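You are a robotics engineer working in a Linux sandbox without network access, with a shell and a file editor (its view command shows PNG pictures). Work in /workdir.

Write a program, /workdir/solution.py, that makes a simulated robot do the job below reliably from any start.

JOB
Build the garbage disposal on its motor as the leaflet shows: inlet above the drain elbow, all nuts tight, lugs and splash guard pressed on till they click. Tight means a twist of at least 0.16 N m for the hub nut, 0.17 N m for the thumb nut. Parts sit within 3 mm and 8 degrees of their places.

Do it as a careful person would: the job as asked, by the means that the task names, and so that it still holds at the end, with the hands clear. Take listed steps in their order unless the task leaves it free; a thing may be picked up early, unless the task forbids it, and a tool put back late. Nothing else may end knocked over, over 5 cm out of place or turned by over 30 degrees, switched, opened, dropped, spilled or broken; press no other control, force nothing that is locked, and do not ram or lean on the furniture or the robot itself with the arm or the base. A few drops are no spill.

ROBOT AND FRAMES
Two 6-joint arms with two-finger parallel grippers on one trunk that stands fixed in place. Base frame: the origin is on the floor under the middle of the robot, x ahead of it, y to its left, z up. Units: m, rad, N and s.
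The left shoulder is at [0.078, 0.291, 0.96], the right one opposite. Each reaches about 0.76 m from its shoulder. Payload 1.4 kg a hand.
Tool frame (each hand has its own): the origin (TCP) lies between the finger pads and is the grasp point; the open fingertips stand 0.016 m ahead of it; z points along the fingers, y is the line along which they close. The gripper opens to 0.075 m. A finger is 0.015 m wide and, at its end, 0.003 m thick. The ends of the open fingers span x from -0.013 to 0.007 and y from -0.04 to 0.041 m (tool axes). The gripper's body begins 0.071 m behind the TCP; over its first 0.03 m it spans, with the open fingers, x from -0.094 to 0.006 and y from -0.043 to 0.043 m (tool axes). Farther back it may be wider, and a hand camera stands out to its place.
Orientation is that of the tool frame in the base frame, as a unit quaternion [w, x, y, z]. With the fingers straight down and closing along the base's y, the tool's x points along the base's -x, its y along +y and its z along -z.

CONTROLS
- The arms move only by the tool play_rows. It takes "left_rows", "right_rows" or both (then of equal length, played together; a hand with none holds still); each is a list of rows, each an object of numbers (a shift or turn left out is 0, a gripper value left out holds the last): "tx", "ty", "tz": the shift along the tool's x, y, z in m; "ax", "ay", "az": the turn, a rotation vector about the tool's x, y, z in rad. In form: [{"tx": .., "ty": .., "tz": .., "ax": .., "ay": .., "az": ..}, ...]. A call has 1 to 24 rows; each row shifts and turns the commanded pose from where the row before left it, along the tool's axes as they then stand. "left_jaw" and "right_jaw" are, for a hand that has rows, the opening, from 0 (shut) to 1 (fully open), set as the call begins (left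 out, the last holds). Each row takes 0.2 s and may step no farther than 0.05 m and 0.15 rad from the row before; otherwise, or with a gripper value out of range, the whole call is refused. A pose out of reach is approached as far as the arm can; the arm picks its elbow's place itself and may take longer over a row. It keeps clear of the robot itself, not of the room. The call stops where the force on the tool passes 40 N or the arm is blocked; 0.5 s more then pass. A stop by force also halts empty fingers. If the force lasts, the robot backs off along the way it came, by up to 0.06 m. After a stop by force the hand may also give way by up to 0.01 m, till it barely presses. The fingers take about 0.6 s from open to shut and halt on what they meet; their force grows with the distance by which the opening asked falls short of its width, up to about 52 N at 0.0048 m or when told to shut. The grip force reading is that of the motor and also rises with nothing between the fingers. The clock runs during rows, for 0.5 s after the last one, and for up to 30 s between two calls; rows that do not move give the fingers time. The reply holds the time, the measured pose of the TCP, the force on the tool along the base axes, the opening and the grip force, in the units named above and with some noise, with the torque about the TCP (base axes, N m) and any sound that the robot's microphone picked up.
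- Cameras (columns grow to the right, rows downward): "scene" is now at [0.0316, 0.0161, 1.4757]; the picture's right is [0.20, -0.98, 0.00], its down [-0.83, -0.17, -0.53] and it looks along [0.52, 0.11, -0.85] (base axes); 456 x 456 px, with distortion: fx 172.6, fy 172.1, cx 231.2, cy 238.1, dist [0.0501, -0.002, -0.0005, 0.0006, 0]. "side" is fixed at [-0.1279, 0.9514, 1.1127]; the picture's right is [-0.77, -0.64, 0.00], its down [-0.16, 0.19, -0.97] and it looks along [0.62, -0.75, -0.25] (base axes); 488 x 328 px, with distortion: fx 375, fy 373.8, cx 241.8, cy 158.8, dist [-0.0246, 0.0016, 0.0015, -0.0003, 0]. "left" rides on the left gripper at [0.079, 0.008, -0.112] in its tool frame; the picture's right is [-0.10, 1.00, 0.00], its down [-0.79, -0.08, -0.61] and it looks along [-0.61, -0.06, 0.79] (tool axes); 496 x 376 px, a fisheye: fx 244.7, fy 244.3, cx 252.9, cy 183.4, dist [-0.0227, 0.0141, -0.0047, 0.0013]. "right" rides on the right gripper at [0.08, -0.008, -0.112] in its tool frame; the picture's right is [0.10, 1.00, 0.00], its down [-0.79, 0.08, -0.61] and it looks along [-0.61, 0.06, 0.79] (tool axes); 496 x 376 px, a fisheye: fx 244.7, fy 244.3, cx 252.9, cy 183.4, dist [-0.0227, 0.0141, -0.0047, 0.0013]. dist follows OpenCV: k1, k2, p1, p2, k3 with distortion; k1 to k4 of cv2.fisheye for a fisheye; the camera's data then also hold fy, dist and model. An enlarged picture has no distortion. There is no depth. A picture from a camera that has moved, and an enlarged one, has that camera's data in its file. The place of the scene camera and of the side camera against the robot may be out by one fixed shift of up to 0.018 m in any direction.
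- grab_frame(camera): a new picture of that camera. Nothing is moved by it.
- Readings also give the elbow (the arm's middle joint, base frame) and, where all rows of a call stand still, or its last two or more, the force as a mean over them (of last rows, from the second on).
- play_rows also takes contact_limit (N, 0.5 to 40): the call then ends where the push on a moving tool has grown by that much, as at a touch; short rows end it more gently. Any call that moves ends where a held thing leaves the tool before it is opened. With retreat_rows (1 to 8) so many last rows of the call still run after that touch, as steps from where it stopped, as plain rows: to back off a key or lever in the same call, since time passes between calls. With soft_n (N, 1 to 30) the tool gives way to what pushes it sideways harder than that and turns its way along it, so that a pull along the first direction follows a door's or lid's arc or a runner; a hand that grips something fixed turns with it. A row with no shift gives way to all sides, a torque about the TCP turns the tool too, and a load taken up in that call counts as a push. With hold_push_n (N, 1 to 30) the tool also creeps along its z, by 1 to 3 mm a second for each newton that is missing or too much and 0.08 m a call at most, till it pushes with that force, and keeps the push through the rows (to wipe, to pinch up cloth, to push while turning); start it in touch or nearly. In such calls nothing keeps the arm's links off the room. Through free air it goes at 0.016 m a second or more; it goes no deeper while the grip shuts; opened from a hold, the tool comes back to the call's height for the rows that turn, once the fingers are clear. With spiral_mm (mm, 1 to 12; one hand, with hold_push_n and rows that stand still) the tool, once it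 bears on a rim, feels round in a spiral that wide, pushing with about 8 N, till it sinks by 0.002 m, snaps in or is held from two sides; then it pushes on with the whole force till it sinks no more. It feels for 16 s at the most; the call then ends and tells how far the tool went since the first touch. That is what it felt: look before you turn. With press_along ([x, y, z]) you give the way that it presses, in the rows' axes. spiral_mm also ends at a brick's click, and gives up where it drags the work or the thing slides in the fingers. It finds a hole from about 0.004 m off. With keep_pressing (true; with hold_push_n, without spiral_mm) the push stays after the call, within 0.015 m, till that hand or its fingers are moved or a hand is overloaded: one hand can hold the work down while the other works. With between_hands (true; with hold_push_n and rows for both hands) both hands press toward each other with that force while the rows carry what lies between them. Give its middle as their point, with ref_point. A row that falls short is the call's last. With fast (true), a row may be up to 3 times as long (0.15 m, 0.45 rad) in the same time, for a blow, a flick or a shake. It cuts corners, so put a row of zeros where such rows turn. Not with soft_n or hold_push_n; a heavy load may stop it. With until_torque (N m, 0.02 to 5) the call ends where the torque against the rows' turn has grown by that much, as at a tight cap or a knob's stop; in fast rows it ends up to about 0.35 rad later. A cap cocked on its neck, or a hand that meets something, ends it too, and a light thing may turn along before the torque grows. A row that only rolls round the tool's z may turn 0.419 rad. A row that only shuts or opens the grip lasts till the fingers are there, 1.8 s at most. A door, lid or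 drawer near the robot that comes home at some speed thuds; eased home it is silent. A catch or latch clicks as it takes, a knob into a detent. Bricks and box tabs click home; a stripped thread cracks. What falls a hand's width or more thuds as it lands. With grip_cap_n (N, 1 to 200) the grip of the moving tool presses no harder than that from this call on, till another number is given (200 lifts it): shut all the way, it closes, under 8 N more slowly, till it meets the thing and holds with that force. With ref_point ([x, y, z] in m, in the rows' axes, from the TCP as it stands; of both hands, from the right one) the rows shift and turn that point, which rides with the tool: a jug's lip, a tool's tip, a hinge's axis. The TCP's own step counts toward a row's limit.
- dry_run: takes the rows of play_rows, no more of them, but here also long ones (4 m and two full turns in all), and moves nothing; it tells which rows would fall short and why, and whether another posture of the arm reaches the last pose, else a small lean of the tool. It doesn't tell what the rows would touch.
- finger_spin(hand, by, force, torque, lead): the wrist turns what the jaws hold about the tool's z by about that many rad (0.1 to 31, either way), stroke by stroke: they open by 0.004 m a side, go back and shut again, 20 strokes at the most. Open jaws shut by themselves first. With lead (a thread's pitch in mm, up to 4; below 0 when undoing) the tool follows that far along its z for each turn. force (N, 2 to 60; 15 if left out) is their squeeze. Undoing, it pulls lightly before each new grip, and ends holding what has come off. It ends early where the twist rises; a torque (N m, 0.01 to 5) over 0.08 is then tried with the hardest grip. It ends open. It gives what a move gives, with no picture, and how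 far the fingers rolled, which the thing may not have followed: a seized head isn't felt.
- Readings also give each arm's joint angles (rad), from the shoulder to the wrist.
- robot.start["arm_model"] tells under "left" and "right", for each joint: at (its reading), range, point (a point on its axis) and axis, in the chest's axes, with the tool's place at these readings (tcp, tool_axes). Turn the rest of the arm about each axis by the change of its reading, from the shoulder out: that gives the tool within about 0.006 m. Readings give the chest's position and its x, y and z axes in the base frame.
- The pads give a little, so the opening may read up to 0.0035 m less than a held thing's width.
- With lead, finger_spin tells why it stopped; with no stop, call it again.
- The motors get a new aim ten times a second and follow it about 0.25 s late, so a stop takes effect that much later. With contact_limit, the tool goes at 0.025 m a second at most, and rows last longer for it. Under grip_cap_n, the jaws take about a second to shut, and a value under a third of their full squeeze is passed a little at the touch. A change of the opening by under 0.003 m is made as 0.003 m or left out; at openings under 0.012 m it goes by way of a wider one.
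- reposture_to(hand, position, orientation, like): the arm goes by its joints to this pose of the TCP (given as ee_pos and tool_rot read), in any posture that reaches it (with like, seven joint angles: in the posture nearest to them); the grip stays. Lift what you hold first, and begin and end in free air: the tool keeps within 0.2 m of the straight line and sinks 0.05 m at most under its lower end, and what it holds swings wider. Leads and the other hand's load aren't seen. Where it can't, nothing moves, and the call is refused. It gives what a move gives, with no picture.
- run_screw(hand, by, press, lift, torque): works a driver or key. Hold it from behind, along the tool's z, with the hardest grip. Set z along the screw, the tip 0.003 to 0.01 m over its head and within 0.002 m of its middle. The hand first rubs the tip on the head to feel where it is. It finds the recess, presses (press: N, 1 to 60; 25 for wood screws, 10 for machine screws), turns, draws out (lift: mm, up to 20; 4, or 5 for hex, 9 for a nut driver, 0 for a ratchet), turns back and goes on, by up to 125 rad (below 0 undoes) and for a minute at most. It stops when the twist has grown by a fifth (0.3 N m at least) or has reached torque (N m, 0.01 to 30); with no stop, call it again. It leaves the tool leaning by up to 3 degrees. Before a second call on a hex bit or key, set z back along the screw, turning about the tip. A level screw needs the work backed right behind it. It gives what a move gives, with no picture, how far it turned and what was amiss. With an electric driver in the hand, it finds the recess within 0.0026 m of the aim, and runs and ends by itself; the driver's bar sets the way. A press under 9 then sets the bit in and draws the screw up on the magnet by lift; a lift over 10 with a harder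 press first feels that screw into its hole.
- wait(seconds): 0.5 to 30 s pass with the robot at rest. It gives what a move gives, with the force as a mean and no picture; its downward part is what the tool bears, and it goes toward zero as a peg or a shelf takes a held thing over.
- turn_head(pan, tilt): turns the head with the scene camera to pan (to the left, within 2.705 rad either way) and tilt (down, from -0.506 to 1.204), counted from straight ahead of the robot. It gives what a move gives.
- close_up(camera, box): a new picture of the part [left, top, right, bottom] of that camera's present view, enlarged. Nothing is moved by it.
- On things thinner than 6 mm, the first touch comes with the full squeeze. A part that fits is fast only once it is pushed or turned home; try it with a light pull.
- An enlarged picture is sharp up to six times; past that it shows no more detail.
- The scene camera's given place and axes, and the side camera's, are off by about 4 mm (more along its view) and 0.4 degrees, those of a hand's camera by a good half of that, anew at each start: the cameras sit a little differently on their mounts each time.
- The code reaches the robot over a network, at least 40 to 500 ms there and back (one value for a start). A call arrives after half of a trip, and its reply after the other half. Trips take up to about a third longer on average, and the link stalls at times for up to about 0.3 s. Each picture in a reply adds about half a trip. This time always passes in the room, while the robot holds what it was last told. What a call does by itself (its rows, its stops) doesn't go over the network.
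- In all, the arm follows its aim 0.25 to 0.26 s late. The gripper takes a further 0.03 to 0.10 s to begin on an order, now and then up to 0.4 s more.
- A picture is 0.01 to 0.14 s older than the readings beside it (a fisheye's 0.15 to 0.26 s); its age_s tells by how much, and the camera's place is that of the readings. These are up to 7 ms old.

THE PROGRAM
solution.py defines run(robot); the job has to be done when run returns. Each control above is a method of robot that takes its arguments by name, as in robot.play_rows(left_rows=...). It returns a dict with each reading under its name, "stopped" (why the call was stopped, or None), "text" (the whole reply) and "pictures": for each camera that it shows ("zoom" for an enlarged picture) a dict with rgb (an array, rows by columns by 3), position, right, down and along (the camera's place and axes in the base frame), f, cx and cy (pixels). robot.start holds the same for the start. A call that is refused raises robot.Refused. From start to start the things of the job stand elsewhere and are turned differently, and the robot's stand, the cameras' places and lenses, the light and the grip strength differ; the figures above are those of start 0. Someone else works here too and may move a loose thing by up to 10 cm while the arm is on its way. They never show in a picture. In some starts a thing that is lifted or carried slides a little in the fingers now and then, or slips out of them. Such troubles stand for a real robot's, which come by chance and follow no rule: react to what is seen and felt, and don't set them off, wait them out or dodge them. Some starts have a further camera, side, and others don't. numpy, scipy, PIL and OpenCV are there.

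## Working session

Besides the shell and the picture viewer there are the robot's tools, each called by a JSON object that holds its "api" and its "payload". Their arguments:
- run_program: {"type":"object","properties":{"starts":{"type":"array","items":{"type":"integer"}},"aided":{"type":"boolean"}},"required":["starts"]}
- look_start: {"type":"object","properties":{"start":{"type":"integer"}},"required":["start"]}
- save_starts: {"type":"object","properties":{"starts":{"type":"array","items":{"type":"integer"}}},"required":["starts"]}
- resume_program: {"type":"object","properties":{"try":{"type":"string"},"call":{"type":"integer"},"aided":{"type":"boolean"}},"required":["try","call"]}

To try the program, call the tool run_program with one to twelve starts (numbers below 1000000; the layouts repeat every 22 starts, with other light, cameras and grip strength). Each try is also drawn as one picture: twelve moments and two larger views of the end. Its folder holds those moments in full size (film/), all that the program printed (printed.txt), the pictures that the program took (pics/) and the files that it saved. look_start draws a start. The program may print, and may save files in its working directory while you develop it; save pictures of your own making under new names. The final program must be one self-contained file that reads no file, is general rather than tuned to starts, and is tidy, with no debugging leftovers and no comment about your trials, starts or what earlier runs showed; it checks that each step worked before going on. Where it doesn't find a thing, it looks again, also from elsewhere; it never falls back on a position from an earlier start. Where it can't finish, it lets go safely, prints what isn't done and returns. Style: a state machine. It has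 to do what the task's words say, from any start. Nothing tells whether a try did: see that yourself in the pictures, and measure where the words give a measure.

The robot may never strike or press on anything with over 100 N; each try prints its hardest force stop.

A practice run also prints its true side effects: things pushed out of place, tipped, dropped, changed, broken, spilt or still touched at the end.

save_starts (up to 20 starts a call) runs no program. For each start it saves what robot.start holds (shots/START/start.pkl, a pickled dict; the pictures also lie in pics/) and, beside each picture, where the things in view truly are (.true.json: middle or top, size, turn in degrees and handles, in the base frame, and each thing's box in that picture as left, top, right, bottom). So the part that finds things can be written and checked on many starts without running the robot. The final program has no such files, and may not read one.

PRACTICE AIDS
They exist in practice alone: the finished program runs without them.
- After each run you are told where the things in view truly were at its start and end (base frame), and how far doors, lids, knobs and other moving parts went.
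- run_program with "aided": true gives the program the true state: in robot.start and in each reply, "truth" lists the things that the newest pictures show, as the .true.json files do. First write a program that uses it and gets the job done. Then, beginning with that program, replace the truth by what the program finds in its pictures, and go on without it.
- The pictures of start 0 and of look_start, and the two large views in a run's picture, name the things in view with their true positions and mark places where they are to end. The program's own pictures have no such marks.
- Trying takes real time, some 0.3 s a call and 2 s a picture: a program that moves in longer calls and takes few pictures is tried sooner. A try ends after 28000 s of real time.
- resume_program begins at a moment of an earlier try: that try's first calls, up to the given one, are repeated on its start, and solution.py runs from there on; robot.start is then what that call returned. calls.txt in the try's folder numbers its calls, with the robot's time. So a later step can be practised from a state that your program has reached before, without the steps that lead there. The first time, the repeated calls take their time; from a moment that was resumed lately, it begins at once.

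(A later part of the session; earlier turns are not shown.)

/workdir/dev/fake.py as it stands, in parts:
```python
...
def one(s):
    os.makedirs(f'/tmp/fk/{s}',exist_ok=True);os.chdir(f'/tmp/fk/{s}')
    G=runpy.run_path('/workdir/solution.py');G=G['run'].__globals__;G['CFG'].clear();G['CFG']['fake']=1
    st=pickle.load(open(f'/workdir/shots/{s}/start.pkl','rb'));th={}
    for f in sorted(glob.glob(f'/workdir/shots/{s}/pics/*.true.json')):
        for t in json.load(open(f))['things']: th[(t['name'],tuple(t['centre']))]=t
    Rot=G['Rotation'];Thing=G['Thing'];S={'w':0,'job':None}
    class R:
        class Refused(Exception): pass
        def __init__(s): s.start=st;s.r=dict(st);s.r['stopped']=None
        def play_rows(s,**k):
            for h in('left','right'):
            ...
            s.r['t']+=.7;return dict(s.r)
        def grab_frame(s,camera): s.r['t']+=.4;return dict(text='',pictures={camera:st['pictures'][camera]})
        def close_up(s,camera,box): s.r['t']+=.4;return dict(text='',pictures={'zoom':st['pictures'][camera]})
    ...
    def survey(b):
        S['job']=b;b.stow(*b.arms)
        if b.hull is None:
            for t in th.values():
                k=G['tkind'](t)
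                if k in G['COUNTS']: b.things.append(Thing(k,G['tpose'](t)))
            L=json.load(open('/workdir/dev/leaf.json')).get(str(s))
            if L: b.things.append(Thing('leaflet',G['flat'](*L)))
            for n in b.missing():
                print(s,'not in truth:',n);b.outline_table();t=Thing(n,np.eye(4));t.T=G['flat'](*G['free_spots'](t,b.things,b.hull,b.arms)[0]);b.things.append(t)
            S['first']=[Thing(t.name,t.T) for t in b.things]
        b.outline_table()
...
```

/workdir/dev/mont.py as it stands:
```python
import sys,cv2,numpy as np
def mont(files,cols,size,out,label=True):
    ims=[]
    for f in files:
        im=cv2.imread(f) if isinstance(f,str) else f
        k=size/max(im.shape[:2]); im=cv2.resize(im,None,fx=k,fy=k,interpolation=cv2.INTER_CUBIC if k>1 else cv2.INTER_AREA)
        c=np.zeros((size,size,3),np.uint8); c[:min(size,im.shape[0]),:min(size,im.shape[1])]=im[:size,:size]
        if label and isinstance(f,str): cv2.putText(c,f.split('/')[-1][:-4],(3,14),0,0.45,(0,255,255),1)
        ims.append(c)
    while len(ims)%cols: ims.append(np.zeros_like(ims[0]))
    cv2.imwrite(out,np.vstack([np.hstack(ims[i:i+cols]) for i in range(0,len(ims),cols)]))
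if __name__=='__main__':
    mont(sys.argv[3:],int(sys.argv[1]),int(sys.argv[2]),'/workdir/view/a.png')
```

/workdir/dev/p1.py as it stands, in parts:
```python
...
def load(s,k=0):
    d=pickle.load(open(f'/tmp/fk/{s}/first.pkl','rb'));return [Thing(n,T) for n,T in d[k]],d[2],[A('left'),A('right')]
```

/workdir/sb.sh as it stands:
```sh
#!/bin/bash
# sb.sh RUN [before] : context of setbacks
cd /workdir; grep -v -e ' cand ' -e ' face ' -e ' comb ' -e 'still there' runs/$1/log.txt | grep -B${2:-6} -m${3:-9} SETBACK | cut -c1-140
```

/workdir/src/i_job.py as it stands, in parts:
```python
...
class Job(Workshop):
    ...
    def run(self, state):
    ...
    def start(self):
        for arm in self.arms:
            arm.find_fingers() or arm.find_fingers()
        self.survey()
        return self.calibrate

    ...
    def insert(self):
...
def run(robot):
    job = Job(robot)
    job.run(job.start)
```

```bash
cd /workdir; sed -n 5,16p runs/032_start14/spy.txt | cut -c1-900; grep -e STOPPED -e travel runs/032_start14/log.txt | head -24 | cut -c1-120; ls runs/032_start14/film | head -20; ls shots/14/pics
```

```text
3 play_rows {'left_rows': 13} 
    t: 4.3; left_ee_pos: [0.0803, 0.4681, 1.0099]; left_tool_rot: [-0.002, -0.665, 0.747, -0.002]; left_force: [1.1, 0.1, 0.4]; left_ft_torque: [-0.03, -0.02, 0.01]; left_finger_gap: 0.0749; left_finger_force: 0.0; left_joint angles: [-1.45, -0.211, 0.0, 1.895, 1.463, 1.571, 0.003]; left_elbow: [0.0559, 0.2651, 1.2181]; right_ee_pos: [0.3981, -0.3028, 0.883]; right_tool_rot: [0.0, 0.001, 1.0, -0.003]; right_force: [-0.7, -0.4, 0.3]; right_ft_torque: [0.0, 0.02, 0.04]; right_finger_gap: 0.0749; right_finger_force: 0.1; right_joint angles: [-0.005, 0.473, 0.0, 1.625, 1.044, 1.576, -0.003]; right_elbow: [0.2001, -0.3009, 1.1949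]; left joints allow a turn about the tool's z of: [2.094, -2.094]; chest position: [-0.0001, 0.0003, 0.9599]; chest axes: [[1.0, 0.0, 0.0], [0.0, 1.0, 0.0], [0.0, 0.0, 1.0]]; head pan, tilt: [0.394, 1.08]
4 play_rows {'right_rows': 13} 
    t: 6.7; left_ee_pos: [0.0803, 0.468, 1.0099]; left_tool_rot: [-0.002, -0.665, 0.747, -0.002]; left_force: [1.5, -0.9, -0.6]; left_ft_torque: [-0.01, 0.0, 0.02]; left_finger_gap: 0.0749; left_finger_force: 0.1; left_joint angles: [-1.45, -0.211, 0.0, 1.895, 1.463, 1.571, 0.003]; left_elbow: [0.0559, 0.2651, 1.2181]; right_ee_pos: [0.2256, -0.4761, 0.9712]; right_tool_rot: [-0.013, 0.395, 0.919, -0.006]; right_force: [1.4, -0.1, -0.4]; right_ft_torque: [0.01, -0.02, -0.07]; right_finger_gap: 0.0749; right_finger_force: 0.0; right_joint angles: [-0.803, 0.07, 0.0, 1.792, 1.299, 1.592, 0.009]; right_elbow: [0.087, -0.3281, 1.2229]; right joints allow a turn about the tool's z of: [2.094, -2.094]; the right forearm leant on something, up to 14 N; chest position: [-0.0001, 0.0003, 0.9599]; chest axes: [[1.0, -0.0001, 0.0], [0.0001, 1.0, 0.0], [0.0, 0.0, 1.0]]; head pan, tilt: [0.394, 1.08]
5 play_rows {'right_rows': 1, 'grip_cap_n': 200.0, 'right_jaw': 1.0} 
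    t: 7.6; left_ee_pos: [0.0805, 0.468, 1.0099]; left_tool_rot: [-0.002, -0.665, 0.747, -0.002]; left_force: [0.5, -0.6, 0.4]; left_mean force: [0.24, -0.14, 0.3]; left_ft_torque: [0.01, -0.01, 0.0]; left_finger_gap: 0.0749; left_finger_force: 0.0; left_joint angles: [-1.45, -0.211, 0.0, 1.895, 1.463, 1.571, 0.003]; left_elbow: [0.0559, 0.2651, 1.2181]; right_ee_pos: [0.2261, -0.4759, 0.9711]; right_tool_rot: [-0.012, 0.395, 0.919, -0.005]; right_force: [1.4, -0.6, 0.6]; right_mean force: [1.08, -0.52, 0.66]; right_ft_torque: [0.04, 0.07, -0.01]; right_finger_gap: 0.0749; right_finger_force: 0.1; right_joint angles: [-0.803, 0.07, 0.0, 1.792, 1.297, 1.59, 0.009]; right_elbow: [0.087, -0.3281, 1.2229]; right joints allow a turn about the tool's z of: [2.094, -2.094]; chest position: [-0.0001, 0.0003, 0.9599]; chest axes: [[1.0, 0.0, 0.0], [0.0, 1.0, 0.0], [0.0, 0.0, 1.0]]; head pan, tilt
6 play_rows {'right_rows': 3} 
    t: 9.0; left_ee_pos: [0.0805, 0.468, 1.0099]; left_tool_rot: [-0.002, -0.665, 0.747, -0.002]; left_force: [0.9, 0.4, -0.3]; left_ft_torque: [0.01, 0.04, 0.01]; left_finger_gap: 0.0749; left_finger_force: 0.1; left_joint angles: [-1.45, -0.211, 0.0, 1.895, 1.463, 1.571, 0.003]; left_elbow: [0.0559, 0.2651, 1.2181]; right_ee_pos: [0.2264, -0.4764, 1.0102]; right_tool_rot: [-0.009, 0.393, 0.919, -0.006]; right_force: [-1.1, 2.6, -2.5]; right_ft_torque: [-0.03, 0.0, -0.03]; right_finger_gap: 0.0749; right_finger_force: 0.0; right_joint angles: [-0.803, 0.07, 0.0, 1.635, 1.449, 1.588, 0.005]; right_elbow: [0.087, -0.3281, 1.2229]; right joints allow a turn about the tool's z of: [2.094, -2.094]; the right forearm leant on something, up to 5 N; chest position: [-0.0001, 0.0003, 0.9599]; chest axes: [[1.0, 0.0, 0.0], [0.0, 1.0, 0.0], [0.0, 0.0, 1.0]]; head pan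, tilt: [0.394, 1.08]; stops so
7 play_rows {'right_rows': 7} 
    t: 10.1; left_ee_pos: [0.0806, 0.468, 1.0099]; left_tool_rot: [-0.002, -0.665, 0.747, -0.002]; left_force: [0.3, 0.8, -0.2]; left_ft_torque: [0.01, 0.01, 0.03]; left_finger_gap: 0.0749; left_finger_force: 0.1; left_joint angles: [-1.45, -0.211, 0.0, 1.895, 1.463, 1.571, 0.003]; left_elbow: [0.0559, 0.2651, 1.2181]; right_ee_pos: [0.2206, -0.4742, 1.0107]; right_tool_rot: [-0.01, 0.401, 0.916, -0.004]; right_force: [-0.5, 0.7, -0.8]; right_ft_torque: [0.01, 0.03, -0.02]; right_finger_gap: 0.0749; right_finger_force: 0.0; right_joint angles: [-0.817, 0.052, 0.0, 1.653, 1.452, 1.587, 0.009]; right_elbow: [0.0832, -0.3251, 1.2242]; right joints allow a turn about the tool's z of: [2.094, -2.094]; the right forearm leant on something, up to 15 N; chest position: [-0.0001, 0.0003, 0.9599]; chest axes: [[1.0, 0.0, 0.0], [0.0, 1.0, 0.0], [0.0, 0.0, 1.0]]; head pan, tilt: [0.394, 1.08]; stops
8 play_rows {'right_rows': 6} 
    t: 11.2; left_ee_pos: [0.0806, 0.468, 1.0099]; left_tool_rot: [-0.002, -0.665, 0.747, -0.002]; left_force: [0.3, 0.1, -0.6]; left_ft_torque: [0.01, 0.01, -0.05]; left_finger_gap: 0.0749; left_finger_force: 0.0; left_joint angles: [-1.45, -0.211, 0.0, 1.895, 1.463, 1.571, 0.003]; left_elbow: [0.0559, 0.2651, 1.2181]; right_ee_pos: [0.2111, -0.4717, 1.012]; right_tool_rot: [-0.012, 0.413, 0.911, -0.002]; right_force: [-0.5, 1.9, -0.4]; right_ft_torque: [0.05, 0.02, 0.03]; right_finger_gap: 0.0749; right_finger_force: 0.1; right_joint angles: [-0.841, 0.026, 0.0, 1.676, 1.461, 1.585, 0.01]; right_elbow: [0.078, -0.32, 1.2241]; right joints allow a turn about the tool's z of: [2.094, -2.094]; the right forearm leant on something, up to 15 N; chest position: [-0.0001, 0.0003, 0.9599]; chest axes: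 [[1.0, 0.0, 0.0], [0.0, 1.0, 0.0], [0.0, 0.0, 1.0]]; head pan, tilt: [0.394, 1.08]; stops so 
3 4 travel left 12 (80.5 468.8 1010.0 y0 l180.0) [0.2 0.7 0.1 | 0.3 -0.0 -0.3]
4 7 STOPPED stopped in row 9 (right hand): the arm was blocked; the commanded pose is now the measured one
7 10 STOPPED stopped in row 2 (right hand): the arm was blocked; the commanded pose is now the measured one
8 11 STOPPED stopped in row 2 (right hand): the arm was blocked; the commanded pose is now the measured one
9 12 STOPPED stopped in row 2 (right hand): the arm was blocked; the commanded pose is now the measured one
10 13 STOPPED stopped in row 2 (right hand): the arm was blocked; the commanded pose is now the measured one
11 14 STOPPED stopped in row 2 (right hand): the arm was blocked; the commanded pose is now the measured one
12 16 STOPPED stopped in row 2 (right hand): the arm was blocked; the commanded pose is now the measured one
13 17 STOPPED stopped in row 3 (right hand): the arm was blocked; the commanded pose is now the measured one
14 18 STOPPED stopped in row 3 (right hand): the arm was blocked; the commanded pose is now the measured one
15 19 STOPPED stopped in row 2 (right hand): the arm was blocked; the commanded pose is now the measured one
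25 39 travel left 14 (354.0 240.4 1000.0 y0 l180.0) [1.3 -1.8 -2.2 | 0.3 -0.1 0.2]
27 41 travel left 4 (336.3 183.2 1000.0 y-90 l180.0) [-2.1 -0.2 -1.2 | 0.4 0.2 -0.1]
29 44 travel left 7 (360.0 300.0 1000.0 y34 l159.9) [-0.8 0.8 0.7 | -0.2 -0.2 -0.3]
31 49 travel left 17 (80.5 468.8 1010.0 y0 l180.0) [1.1 -1.1 0.9 | -0.4 -0.0 0.4]
32 53 travel right 14 (307.6 -130.6 1000.0 y34 l159.9) [1.3 1.2 1.1 | 0.2 -0.1 0.0]
34 57 travel right 9 (351.8 154.4 1000.0 y23 l139.9) [-1.7 3.4 0.3 | -0.1 -0.2 0.4]
36 61 travel right 12 (269.0 -84.8 1000.0 y80 l159.9) [-1.4 -1.1 2.2 | 0.5 0.3 -0.4]
38 66 STOPPED stopped in row 15 (right hand): the arm was blocked; the commanded pose is now the measured one
50 79 travel left 24 (449.6 374.6 942.4 y-87 l160.0) [3.2 -0.1 0.3 | -0.3 -0.3 -0.3]
67 106 travel left 24 (80.5 468.8 1010.0 y0 l180.0) [-0.9 -1.7 0.3 | 0.2 0.4 0.2]
69 110 travel left 10 (239.0 335.7 786.8 y72 l172.0) [-0.4 1.6 -1.0 | 0.3 0.1 -0.2]
76 124 travel left 16 (450.9 288.2 936.1 y6 l172.3) [2.6 -1.7 -0.6 | -0.1 -0.0 -0.2]
90 145 travel left 17 (457.5 72.6 792.8 y-66 l172.0) [-0.5 -0.3 -2.2 | 0.0 0.4 -0.1]
00_0s.png
01_39s.png
02_91s.png
03_133s.png
04_191s.png
05_298s.png
06_415s.png
07_620s.png
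08_666s.png
09_747s.png
10_831s.png
11_917s.png
000_left.json
000_left.png
000_left.true.json
000_right.json
000_right.png
000_right.true.json
000_scene.json
000_scene.png
000_scene.true.json
000_side.json
000_side.png
000_side.true.json
```

View /workdir/runs/032_start14/film.png

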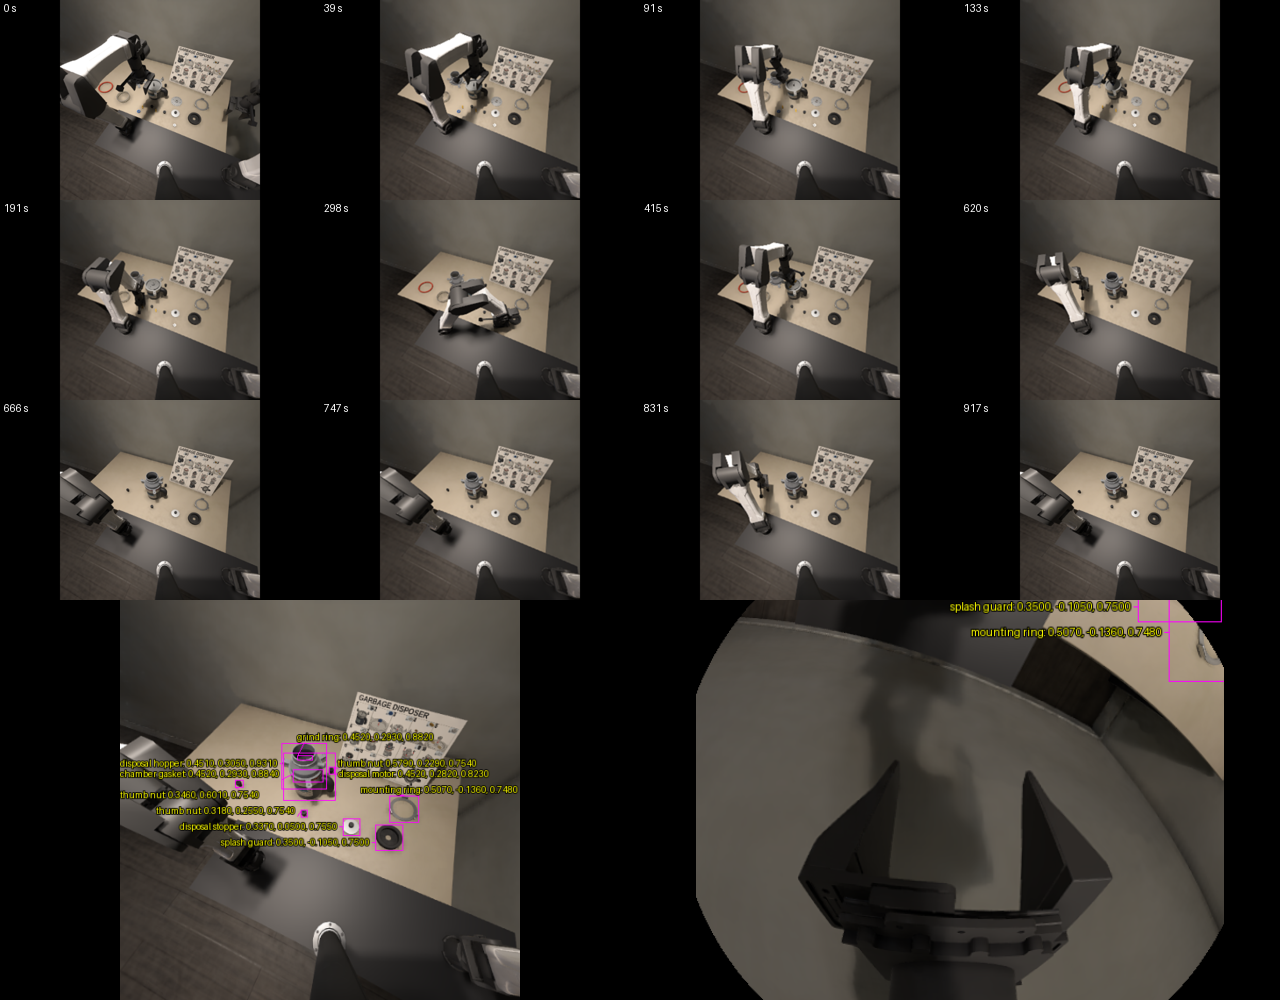

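```bash
cd /workdir; cat > /tmp/q.py <<'E'
import sys;sys.path.insert(0,'/workdir/dev')
from lib import *
ims=[]
for s in range(22):
    st=pickle.load(open(f'/workdir/shots/{s}/start.pkl','rb'));p=st['pictures']['scene']
    im=(255*(p['rgb'][...,::-1]/255.)**.6).astype(np.uint8);im=cv2.resize(im,(300,300),interpolation=cv2.INTER_AREA)
    cv2.putText(im,str(s),(3,20),0,.7,(0,255,255),2);ims.append(im)
    print(s,np.round(st['right_ee_pos'],2),np.round(st['left_ee_pos'],2),np.round(st['head pan, tilt'],2),end=' | ')
ims+=[0*ims[0]]*2
cv2.imwrite('view/a.jpg',np.vstack([np.hstack(ims[i:i+6]) for i in range(0,24,6)]))
E
python3 /tmp/q.py
```

```text
0 [ 0.26 -0.1   1.03] [0.29 0.16 1.03] [0.2  1.01] | 1 [ 0.27 -0.45  1.02] [0.29 0.16 1.03] [0.22 1.  ] | 2 [ 0.4  -0.3   0.88] [0.3  0.45 1.03] [0.4  0.94] | 3 [ 0.28 -0.18  1.03] [0.27 0.45 1.03] [0.04 0.83] | 4 [ 0.29 -0.18  1.03] [0.3  0.3  1.02] [0.01 1.06] | 5 [ 0.26 -0.07  1.03] [0.3  0.25 1.03] [0.18 1.  ] | 6 [ 0.4  -0.3   0.88] [0.29 0.17 1.03] [0.18 0.82] | 7 [ 0.4  -0.3   0.88] [0.28 0.18 1.03] [0.23 1.08] | 8 [ 0.29 -0.17  1.03] [0.26 0.46 1.03] [0.05 1.05] | 9 [ 0.39 -0.3   0.88] [0.3  0.26 1.03] [0.25 1.01] | 10 [ 0.27 -0.45  1.02] [0.29 0.16 1.03] [0.11 0.92] | 11 [ 0.4  -0.3   0.88] [0.23 0.32 1.03] [0.34 1.14] | 12 [ 0.4  -0.3   0.88] [0.28 0.18 1.03] [0.22 0.92] | 13 [ 0.29 -0.16  1.03] [0.26 0.09 1.03] [0.16 0.99] | 14 [ 0.4  -0.3   0.88] [0.27 0.28 1.03] [0.39 1.08] | 15 [ 0.4  -0.3   0.88] [0.3  0.44 1.03] [0.88 1.03] | 16 [ 0.26 -0.47  1.02] [0.26 0.07 1.03] [0.1 1. ] | 17 [ 0.25 -0.3   1.03] [0.31 0.3  1.03] [-0.53  1.04] | 18 [ 0.28 -0.28  1.02] [0.31 0.3  1.02] [-0.23  1.11] | 19 [ 0.26 -0.08  1.03] [0.24 0.48 1.02] [0.16 1.02] | 20 [ 0.26 -0.1   1.03] [0.3  0.16 1.03] [0.03 0.98] | 21 [ 0.28 -0.42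  1.03] [0.31 0.3  1.02] [-0.53  1.03] | 
```

View /workdir/view/a.jpg

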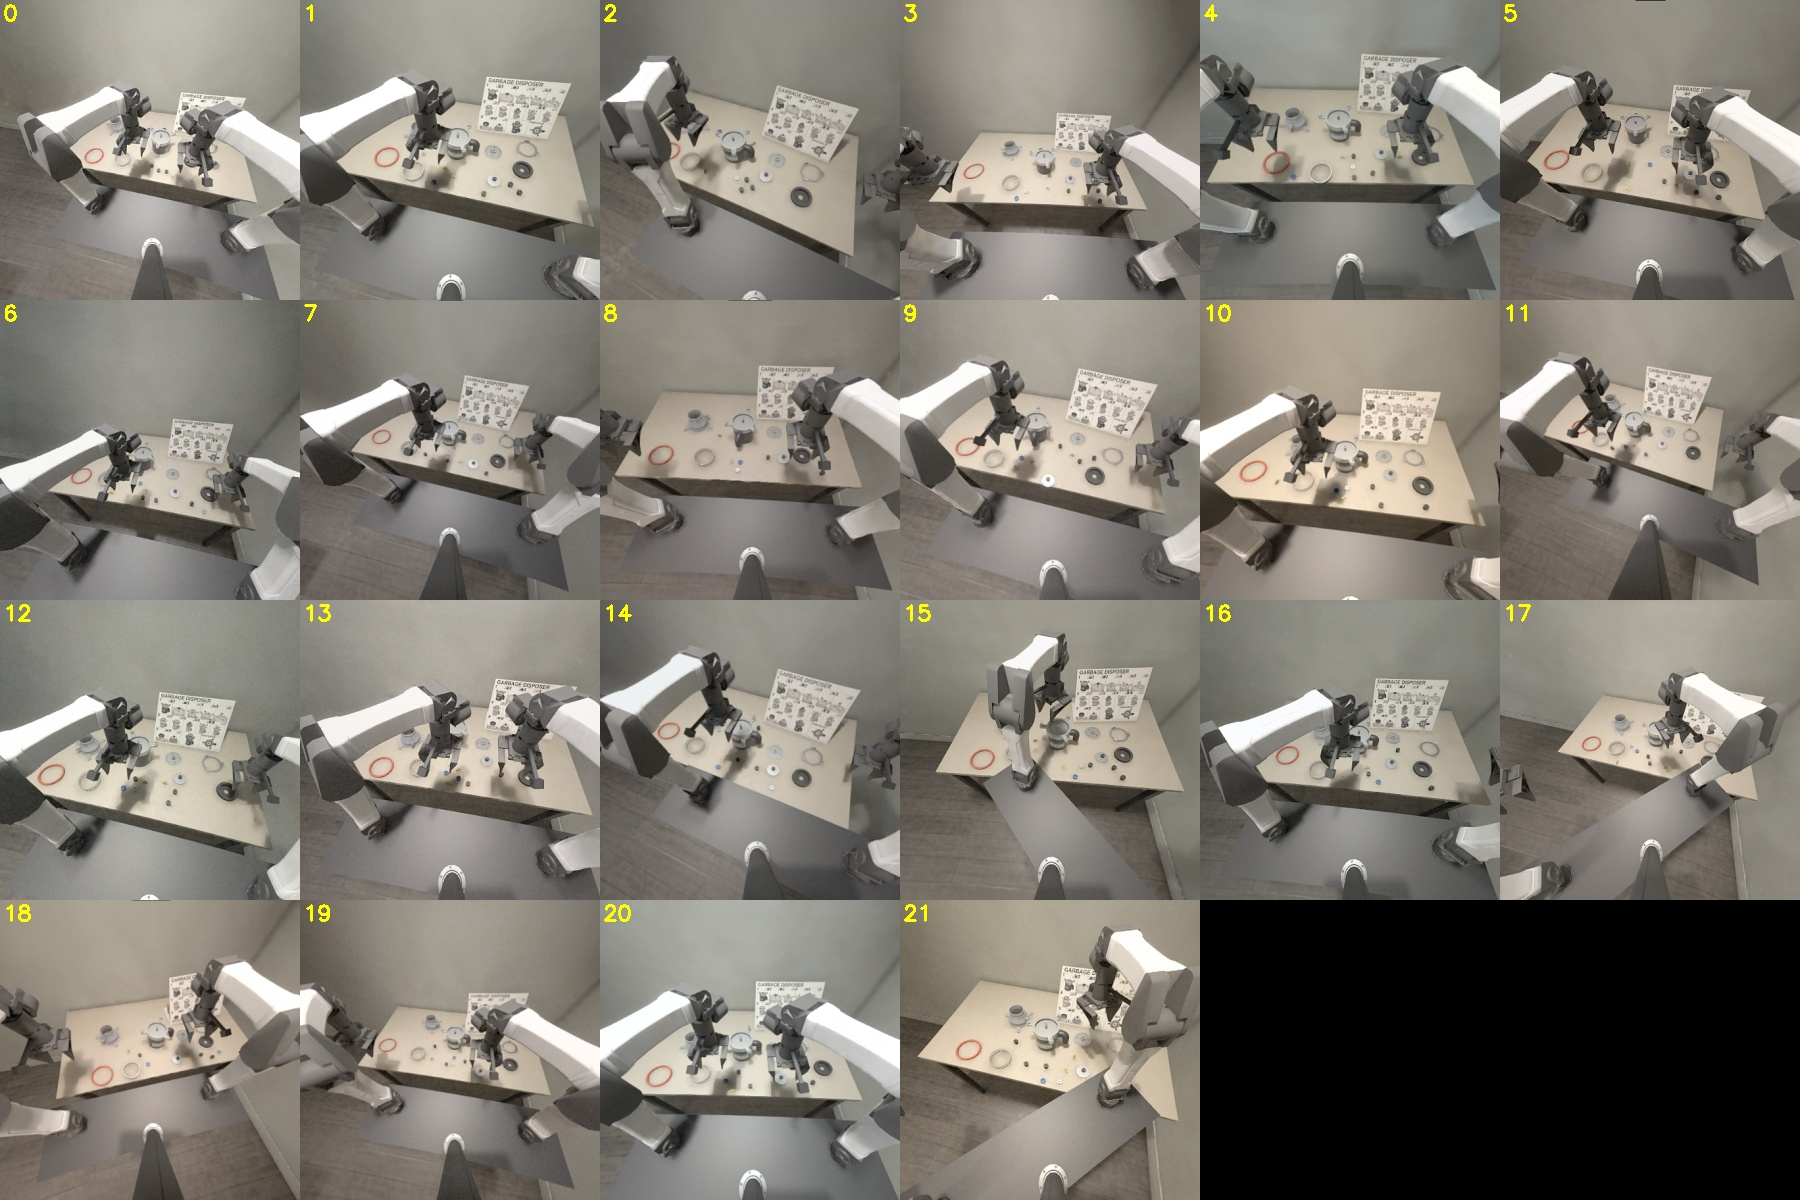

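```bash
cd /workdir; grep -A1 -e '^112 ' -e '^113 ' runs/032_start3/spy.txt | sed 's/left_[^;]*;//g; s/chest[^;]*;//g' | cut -c1-600; grep -e ' leg ' -e drawn -e ' motor ' runs/032_start{3,1,14}/log.txt | grep -v -e cand -e face | cut -c15-130; echo; ./sb.sh 032_start1 5; ./sb.sh 032_start15 5; grep -B4 -m3 'SETBACK the thumb' runs/032_start14/log.txt; ls runs/032_start14/ov/*holdthumb*jpg runs/032_start1/ov/*holdseal*jpg runs/032_start15/ov/*mounting*jpg
```

```text
112 play_rows {'right_rows': 3, 'grip_cap_n': 200.0, 'right_jaw': 0.0} 
    t: 195.5;          right_ee_pos: [0.5209, 0.049, 0.8907]; right_tool_rot: [0.343, -0.172, 0.922, 0.044]; right_force: [-2.4, -2.4, -0.8]; right_mean force: [-2.78, -2.59, -0.37]; right_ft_torque: [0.12, -0.18, 0.01]; right_finger_gap: 0.022; right_finger_force: 60.5; right_joint angles: [0.702, 0.826, 0.0, 1.126, 0.522, 1.82, 0.246]; right_elbow: [0.2229, -0.1621, 1.139]; right joints allow a turn about the tool's z of: [1.745, -2.269];   head pan, tilt: [0.035, 0.829]
113 play_rows {'right_rows': 12} 
    t: 199.2;         right_ee_pos: [0.5211, 0.0487, 0.891]; right_tool_rot: [0.343, -0.171, 0.923, 0.043]; right_force: [0.2, 0.2, -0.5]; right_ft_torque: [-0.12, 0.12, -0.07]; right_finger_gap: 0.022; right_finger_force: 60.2; right_joint angles: [0.702, 0.824, 0.0, 1.127, 0.522, 1.822, 0.248]; right_elbow: [0.2229, -0.1621, 1.139]; right joints allow a turn about the tool's z of: [1.745, -2.269];   head pan, tilt: [0.035, 0.829]; stops so far: 1; stopped in row 12 (right hand): the arm was blocked; the commanded pose is now the measured one
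3/log.txt:108 186 sight motor 0.758 469 [0.7 0.4 1.0 | 0.1 -0.2 -0.3]
3/log.txt:133 225 sight motor 0.75 481 [-0.7 -0.5 0.8 | -0.1 0.0 -0.1]
3/log.txt:141 244   leg 4 [21.3 8.5 5.0 | 1.9 -4.4 0.4] [12.8 6.4 -17.4]
3/log.txt:142 246   leg 6.85 [12.1 8.2 4.2 | 1.5 -2.8 0.2] [11.2 4.4 -16.3]
3/log.txt:143 248   leg 8.5 [9.1 8.3 3.9 | 1.4 -2.2 0.5] [14.8 7.9 -14.0]
3/log.txt:144 250   leg 9.77 [7.5 8.6 3.0 | 1.3 -1.9 0.6] [14.7 6.6 -13.6]
3/log.txt:145 252   leg 10.8 [6.1 9.0 2.9 | 1.3 -1.8 0.5] [16.4 12.1 -13.3]
3/log.txt:146 253   leg 11.7 [3.3 8.5 1.8 | 1.1 -1.2 1.0] [9.3 -1.7 -13.1]
3/log.txt:147 255   leg 12.2 [5.5 9.5 2.0 | 1.2 -1.4 0.9] [11.9 3.0 -12.9]
3/log.txt:147 255 drawn [8.2 13.4 0.0 | 0.0 0.0 0.8] [11.9 3.0 -12.9]
3/log.txt:151 260 sight motor 0.742 466 [1.8 -6.4 0.9 | -0.1 -0.3 -0.3]
3/log.txt:154 268 motor 0.839 499 [-0.8 -1.0 -0.4 | -0.0 0.0 0.2]
1/log.txt:63 115 sight motor 0.769 452 [-0.2 0.6 0.3 | -0.1 0.0 0.1]
1/log.txt:69 128   leg 4 [18.7 6.3 2.6 | 0.1 -2.6 0.7] [11.7 0.2 -12.1]
1/log.txt:70 129   leg 6.55 [15.7 6.0 2.9 | 0.4 -2.4 1.0] [14.5 -0.3 -11.5]
1/log.txt:71 131   leg 8.72 [10.6 3.1 2.5 | 0.4 -1.8 1.5] [12.8 0.6 -11.3]
1/log.txt:72 133   leg 10.2 [3.6 1.7 2.3 | 0.1 -0.6 0.7] [4.6 7.2 -11.5]
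1/log.txt:73 135   leg 10.7 [3.3 0.3 2.9 | -0.1 -0.7 0.9] [10.5 1.3 -11.6]
1/log.txt:74 136   leg 11.1 [4.5 0.1 2.9 | -0.1 -0.4 0.8] [5.2 8.1 -13.0]
1/log.txt:74 136 drawn [4.7 3.0 0.0 | 0.0 0.0 0.9] [5.2 8.1 -13.0]
1/log.txt:78 141 sight motor 0.761 447 [5.0 1.8 1.7 | -0.2 0.1 0.7]
1/log.txt:80 146 motor 0.839 517 [0.7 -0.8 -0.2 | -0.1 0.1 -0.1]
1/log.txt:410 699 SETBACK the motor is not where it was
1/log.txt:413 706 motor 0.8 424 [0.1 0.1 0.6 | -0.1 -0.1 -0.3]
14/log.txt:52 79 sight motor 0.778 377 [-0.3 -0.7 0.6 | -0.1 0.1 -0.2]
14/log.txt:57 90   leg 4 [-0.2 -15.4 1.2 | -2.0 -0.0 0.3] [-2.6 -10.0 -15.5]
14/log.txt:58 91   leg 5.99 [0.7 -13.5 1.4 | -1.8 -0.1 0.1] [-0.1 -10.7 -15.8]
14/log.txt:59 92   leg 7.75 [1.1 -12.9 1.1 | -1.8 -0.1 0.1] [-4.6 -14.2 -15.7]
14/log.txt:60 93   leg 9.44 [0.7 -9.8 1.3 | -1.6 -0.2 0.2] [-0.1 -12.3 -15.5]
14/log.txt:61 94   leg 10.7 [0.9 -7.5 1.1 | -1.0 -0.1 0.3] [-0.7 -12.7 -14.1]
14/log.txt:61 94 drawn [2.0 -10.4 0.0 | 0.0 0.0 0.2] [-0.7 -12.7 -14.1]
14/log.txt:65 99 sight motor 0.766 388 [-2.7 -3.5 1.1 | -0.0 0.2 -0.5]
14/log.txt:68 106 motor 0.804 518 [1.6 0.1 -0.1 | 0.0 0.1 -0.0]
14/log.txt:519 813 SETBACK the motor is not where it was
14/log.txt:522 820 motor 0.721 336 [-0.4 -0.2 0.6 | -0.2 0.1 -0.5]

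102 178 hold seal 0.671 616 1 [0.1 0.0 -0.2 | -0.0 0.0 0.0]
103 181   sink to 26 [-0.2 -0.3 26.9 | -0.1 -0.1 -0.2] [-9.3 5.3 -3.6]
104 185   sink to -5 [1.3 -2.5 15.0 | -0.7 -1.0 -0.1] [-6.1 5.4 5.9]
105 187   sink to -8 [2.7 -1.9 11.1 | -1.0 -1.4 0.0] [0.1 0.9 5.5]
107 189 hold seal 0.285 595 2 [-1.8 1.3 -5.5 | -0.1 2.3 1.4]
107 189 SETBACK the seal does not show in the fingers
--
153 253   sink to 26 [1.9 -1.9 35.3 | -1.0 -0.9 -0.0] [2.2 -1.3 4.5]
154 254   sink to 23 [-1.5 1.8 29.4 | 0.0 0.1 0.2] [1.8 -1.8 3.4]
155 258   sink to -5 [-1.9 1.1 19.2 | -0.3 -0.8 0.2] [-1.1 1.8 8.1]
156 261   sink to -8 [-1.0 0.9 16.2 | -0.7 -1.0 0.1] [-0.7 0.5 9.6]
158 263 hold seal 0.277 595 2 [-4.3 0.5 -0.5 | -0.2 7.5 -1.8]
158 263 SETBACK the seal does not show in the fingers
--
407 696 hold hopper 0.796 438 1 [2.1 -0.5 -1.1 | -0.4 -0.1 -1.0]
407 696 == insert hopper real 1635 cpu 68
408 696 assembly 0.81 58 [0.2 1.4 -0.6 | -0.7 0.5 0.3]
408 696 miss [5.6 4.1 -2.5 | -0.8 -1.2 -0.3]
410 699 assembly 0 0 [0.0 0.0 0.0 | 0.0 0.0 0.0]
410 699 SETBACK the motor is not where it was
532 1071 assembly 0.669 192 [1.0 0.5 0.3 | -0.0 0.2 0.0]
532 1071 miss [0.8 -0.5 -0.1 | 0.1 -0.0 0.2]
534 1074 assembly 0.659 196 [0.9 0.7 0.9 | -0.2 -0.1 0.1]
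534 1074 miss [-0.0 0.4 0.8 | -0.2 -0.1 0.1]
535 1074 hold mounting ring 0.321 679 2 [7.2 3.7 0.6 | -1.7 2.7 4.9]
535 1074 SETBACK the mounting ring does not show in the fingers
--
537 1082 travel left 25 (134.9 659.1 839.2 y82 l143.2) [-0.0 13.9 4.5 | 0.9 0.2 0.2]
539 1082 hold mounting ring 0.224 679 2 [16.1 4.1 8.4 | 1.1 1.7 9.8]
540 1086    arrive [0.2 -7.2 -4.4 | -0.6 0.1 0.1]
541 1088    arrive [0.4 -1.6 -1.2 | -0.3 -0.0 0.2]
545 1092 sight mounting ring 0.3 687 [1.8 -11.9 -3.5 | -0.2 0.9 -2.1]
545 1092 SETBACK the mounting ring is not where it was
332 561 gap 0.0238
334 566 travel left 17 (531.7 246.1 952.5 y-12 l149.9) [-0.7 -0.4 -1.8 | -0.0 0.3 0.4]
335 566 self left 0.531 493 [2.3 -4.0 3.0 | 0.7 0.6 0.7]
336 566 hold thumb nut 0.27 378 2 [2.0 0.4 -2.4 | 0.2 1.1 0.8]
336 566 SETBACK the thumb nut does not show in the fingers
--
363 603 gap 0.0234
365 609 travel left 17 (531.7 246.1 952.1 y-12 l150.1) [-0.8 -1.2 -1.2 | 0.1 0.1 -0.2]
366 609 self left 0.538 486 [0.7 -3.6 -0.5 | 0.2 0.6 0.9]
367 609 hold thumb nut 0.229 360 2 [1.3 0.7 -1.7 | -0.6 1.2 1.7]
367 609 SETBACK the thumb nut does not show in the fingers
--
392 642 gap 0.0238
394 647 travel left 17 (531.0 246.2 951.8 y-12 l150.2) [-0.2 -1.3 0.3 | -0.1 -0.4 -0.2]
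395 647 self left 0.494 405 [7.7 1.8 -11.3 | -1.1 -0.2 -0.6]
396 647 hold thumb nut 0.206 370 2 [-1.1 -0.4 1.0 | 0.3 -0.8 -0.7]
396 647 SETBACK the thumb nut does not show in the fingers
runs/032_start1/ov/0090_holdseal.jpg
runs/032_start1/ov/0102_holdseal.jpg
runs/032_start1/ov/0107_holdseal.jpg
runs/032_start1/ov/0111_holdseal.jpg
runs/032_start1/ov/0142_holdseal.jpg
runs/032_start1/ov/0152_holdseal.jpg
runs/032_start1/ov/0158_holdseal.jpg
runs/032_start1/ov/0162_holdseal.jpg
runs/032_start1/ov/0187_holdseal.jpg
runs/032_start1/ov/0197_holdseal.jpg
runs/032_start14/ov/0336_holdthumbnut.jpg
runs/032_start14/ov/0340_holdthumbnut.jpg
runs/032_start14/ov/0367_holdthumbnut.jpg
runs/032_start14/ov/0371_holdthumbnut.jpg
runs/032_start14/ov/0396_holdthumbnut.jpg
runs/032_start14/ov/0400_holdthumbnut.jpg
runs/032_start14/ov/0425_holdthumbnut.jpg
runs/032_start14/ov/0429_holdthumbnut.jpg
runs/032_start14/ov/0455_holdthumbnut.jpg
runs/032_start14/ov/0459_holdthumbnut.jpg
runs/032_start14/ov/0485_holdthumbnut.jpg
runs/032_start14/ov/0489_holdthumbnut.jpg
runs/032_start14/ov/0516_holdthumbnut.jpg
runs/032_start14/ov/0525_holdthumbnut.jpg
runs/032_start14/ov/0550_holdthumbnut.jpg
runs/032_start14/ov/0554_holdthumbnut.jpg
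runs/032_start14/ov/0579_holdthumbnut.jpg
runs/032_start14/ov/0582_holdthumbnut.jpg
runs/032_start15/ov/0517_sightmountingring.jpg
runs/032_start15/ov/0527_holdmountingring.jpg
runs/032_start15/ov/0535_holdmountingring.jpg
runs/032_start15/ov/0539_holdmountingring.jpg
runs/032_start15/ov/0545_sightmountingring.jpg
runs/032_start15/ov/0565_sightmountingring.jpg
runs/032_start15/ov/0573_holdmountingring.jpg
runs/032_start15/ov/0579_holdmountingring.jpg
```

```bash
cd /workdir; cat > m.sh <<'E'
#!/bin/bash
# m.sh COLS SIZE RUN:CALL ... -> view/a.jpg
cd /workdir; python3 - "$@" <<'P'
import sys,glob,cv2,numpy as np
c,S=int(sys.argv[1]),int(sys.argv[2]);ims=[];run=None
for a in sys.argv[3:]:
    if ':' in a: run,a=a.split(':')
    r,s=run.split('_')
    for f in sorted(glob.glob(f'runs/{r}_start{s}/ov/{int(a):04d}_*.jpg')):
        im=cv2.imread(f);k=S/max(im.shape[:2]);im=cv2.resize(im,None,fx=k,fy=k,interpolation=cv2.INTER_AREA if k<1 else cv2.INTER_CUBIC)
        o=np.zeros((S,S,3),np.uint8);o[:im.shape[0],:im.shape[1]]=im[:S,:S];cv2.putText(o,s+' '+f.split('/')[-1][:-4],(3,15),0,.5,(0,255,255),1);ims.append(o)
ims+=[0*ims[0]]*(-len(ims)%c)
cv2.imwrite('view/a.jpg',np.vstack([np.hstack(ims[i:i+c]) for i in range(0,len(ims),c)]))
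P
E
chmod +x m.sh; ./m.sh 4 400 032_1:102 107 152 158 408 410 032_14:336 367 032_15:517 527 535 545
```

```text
(no output)
```

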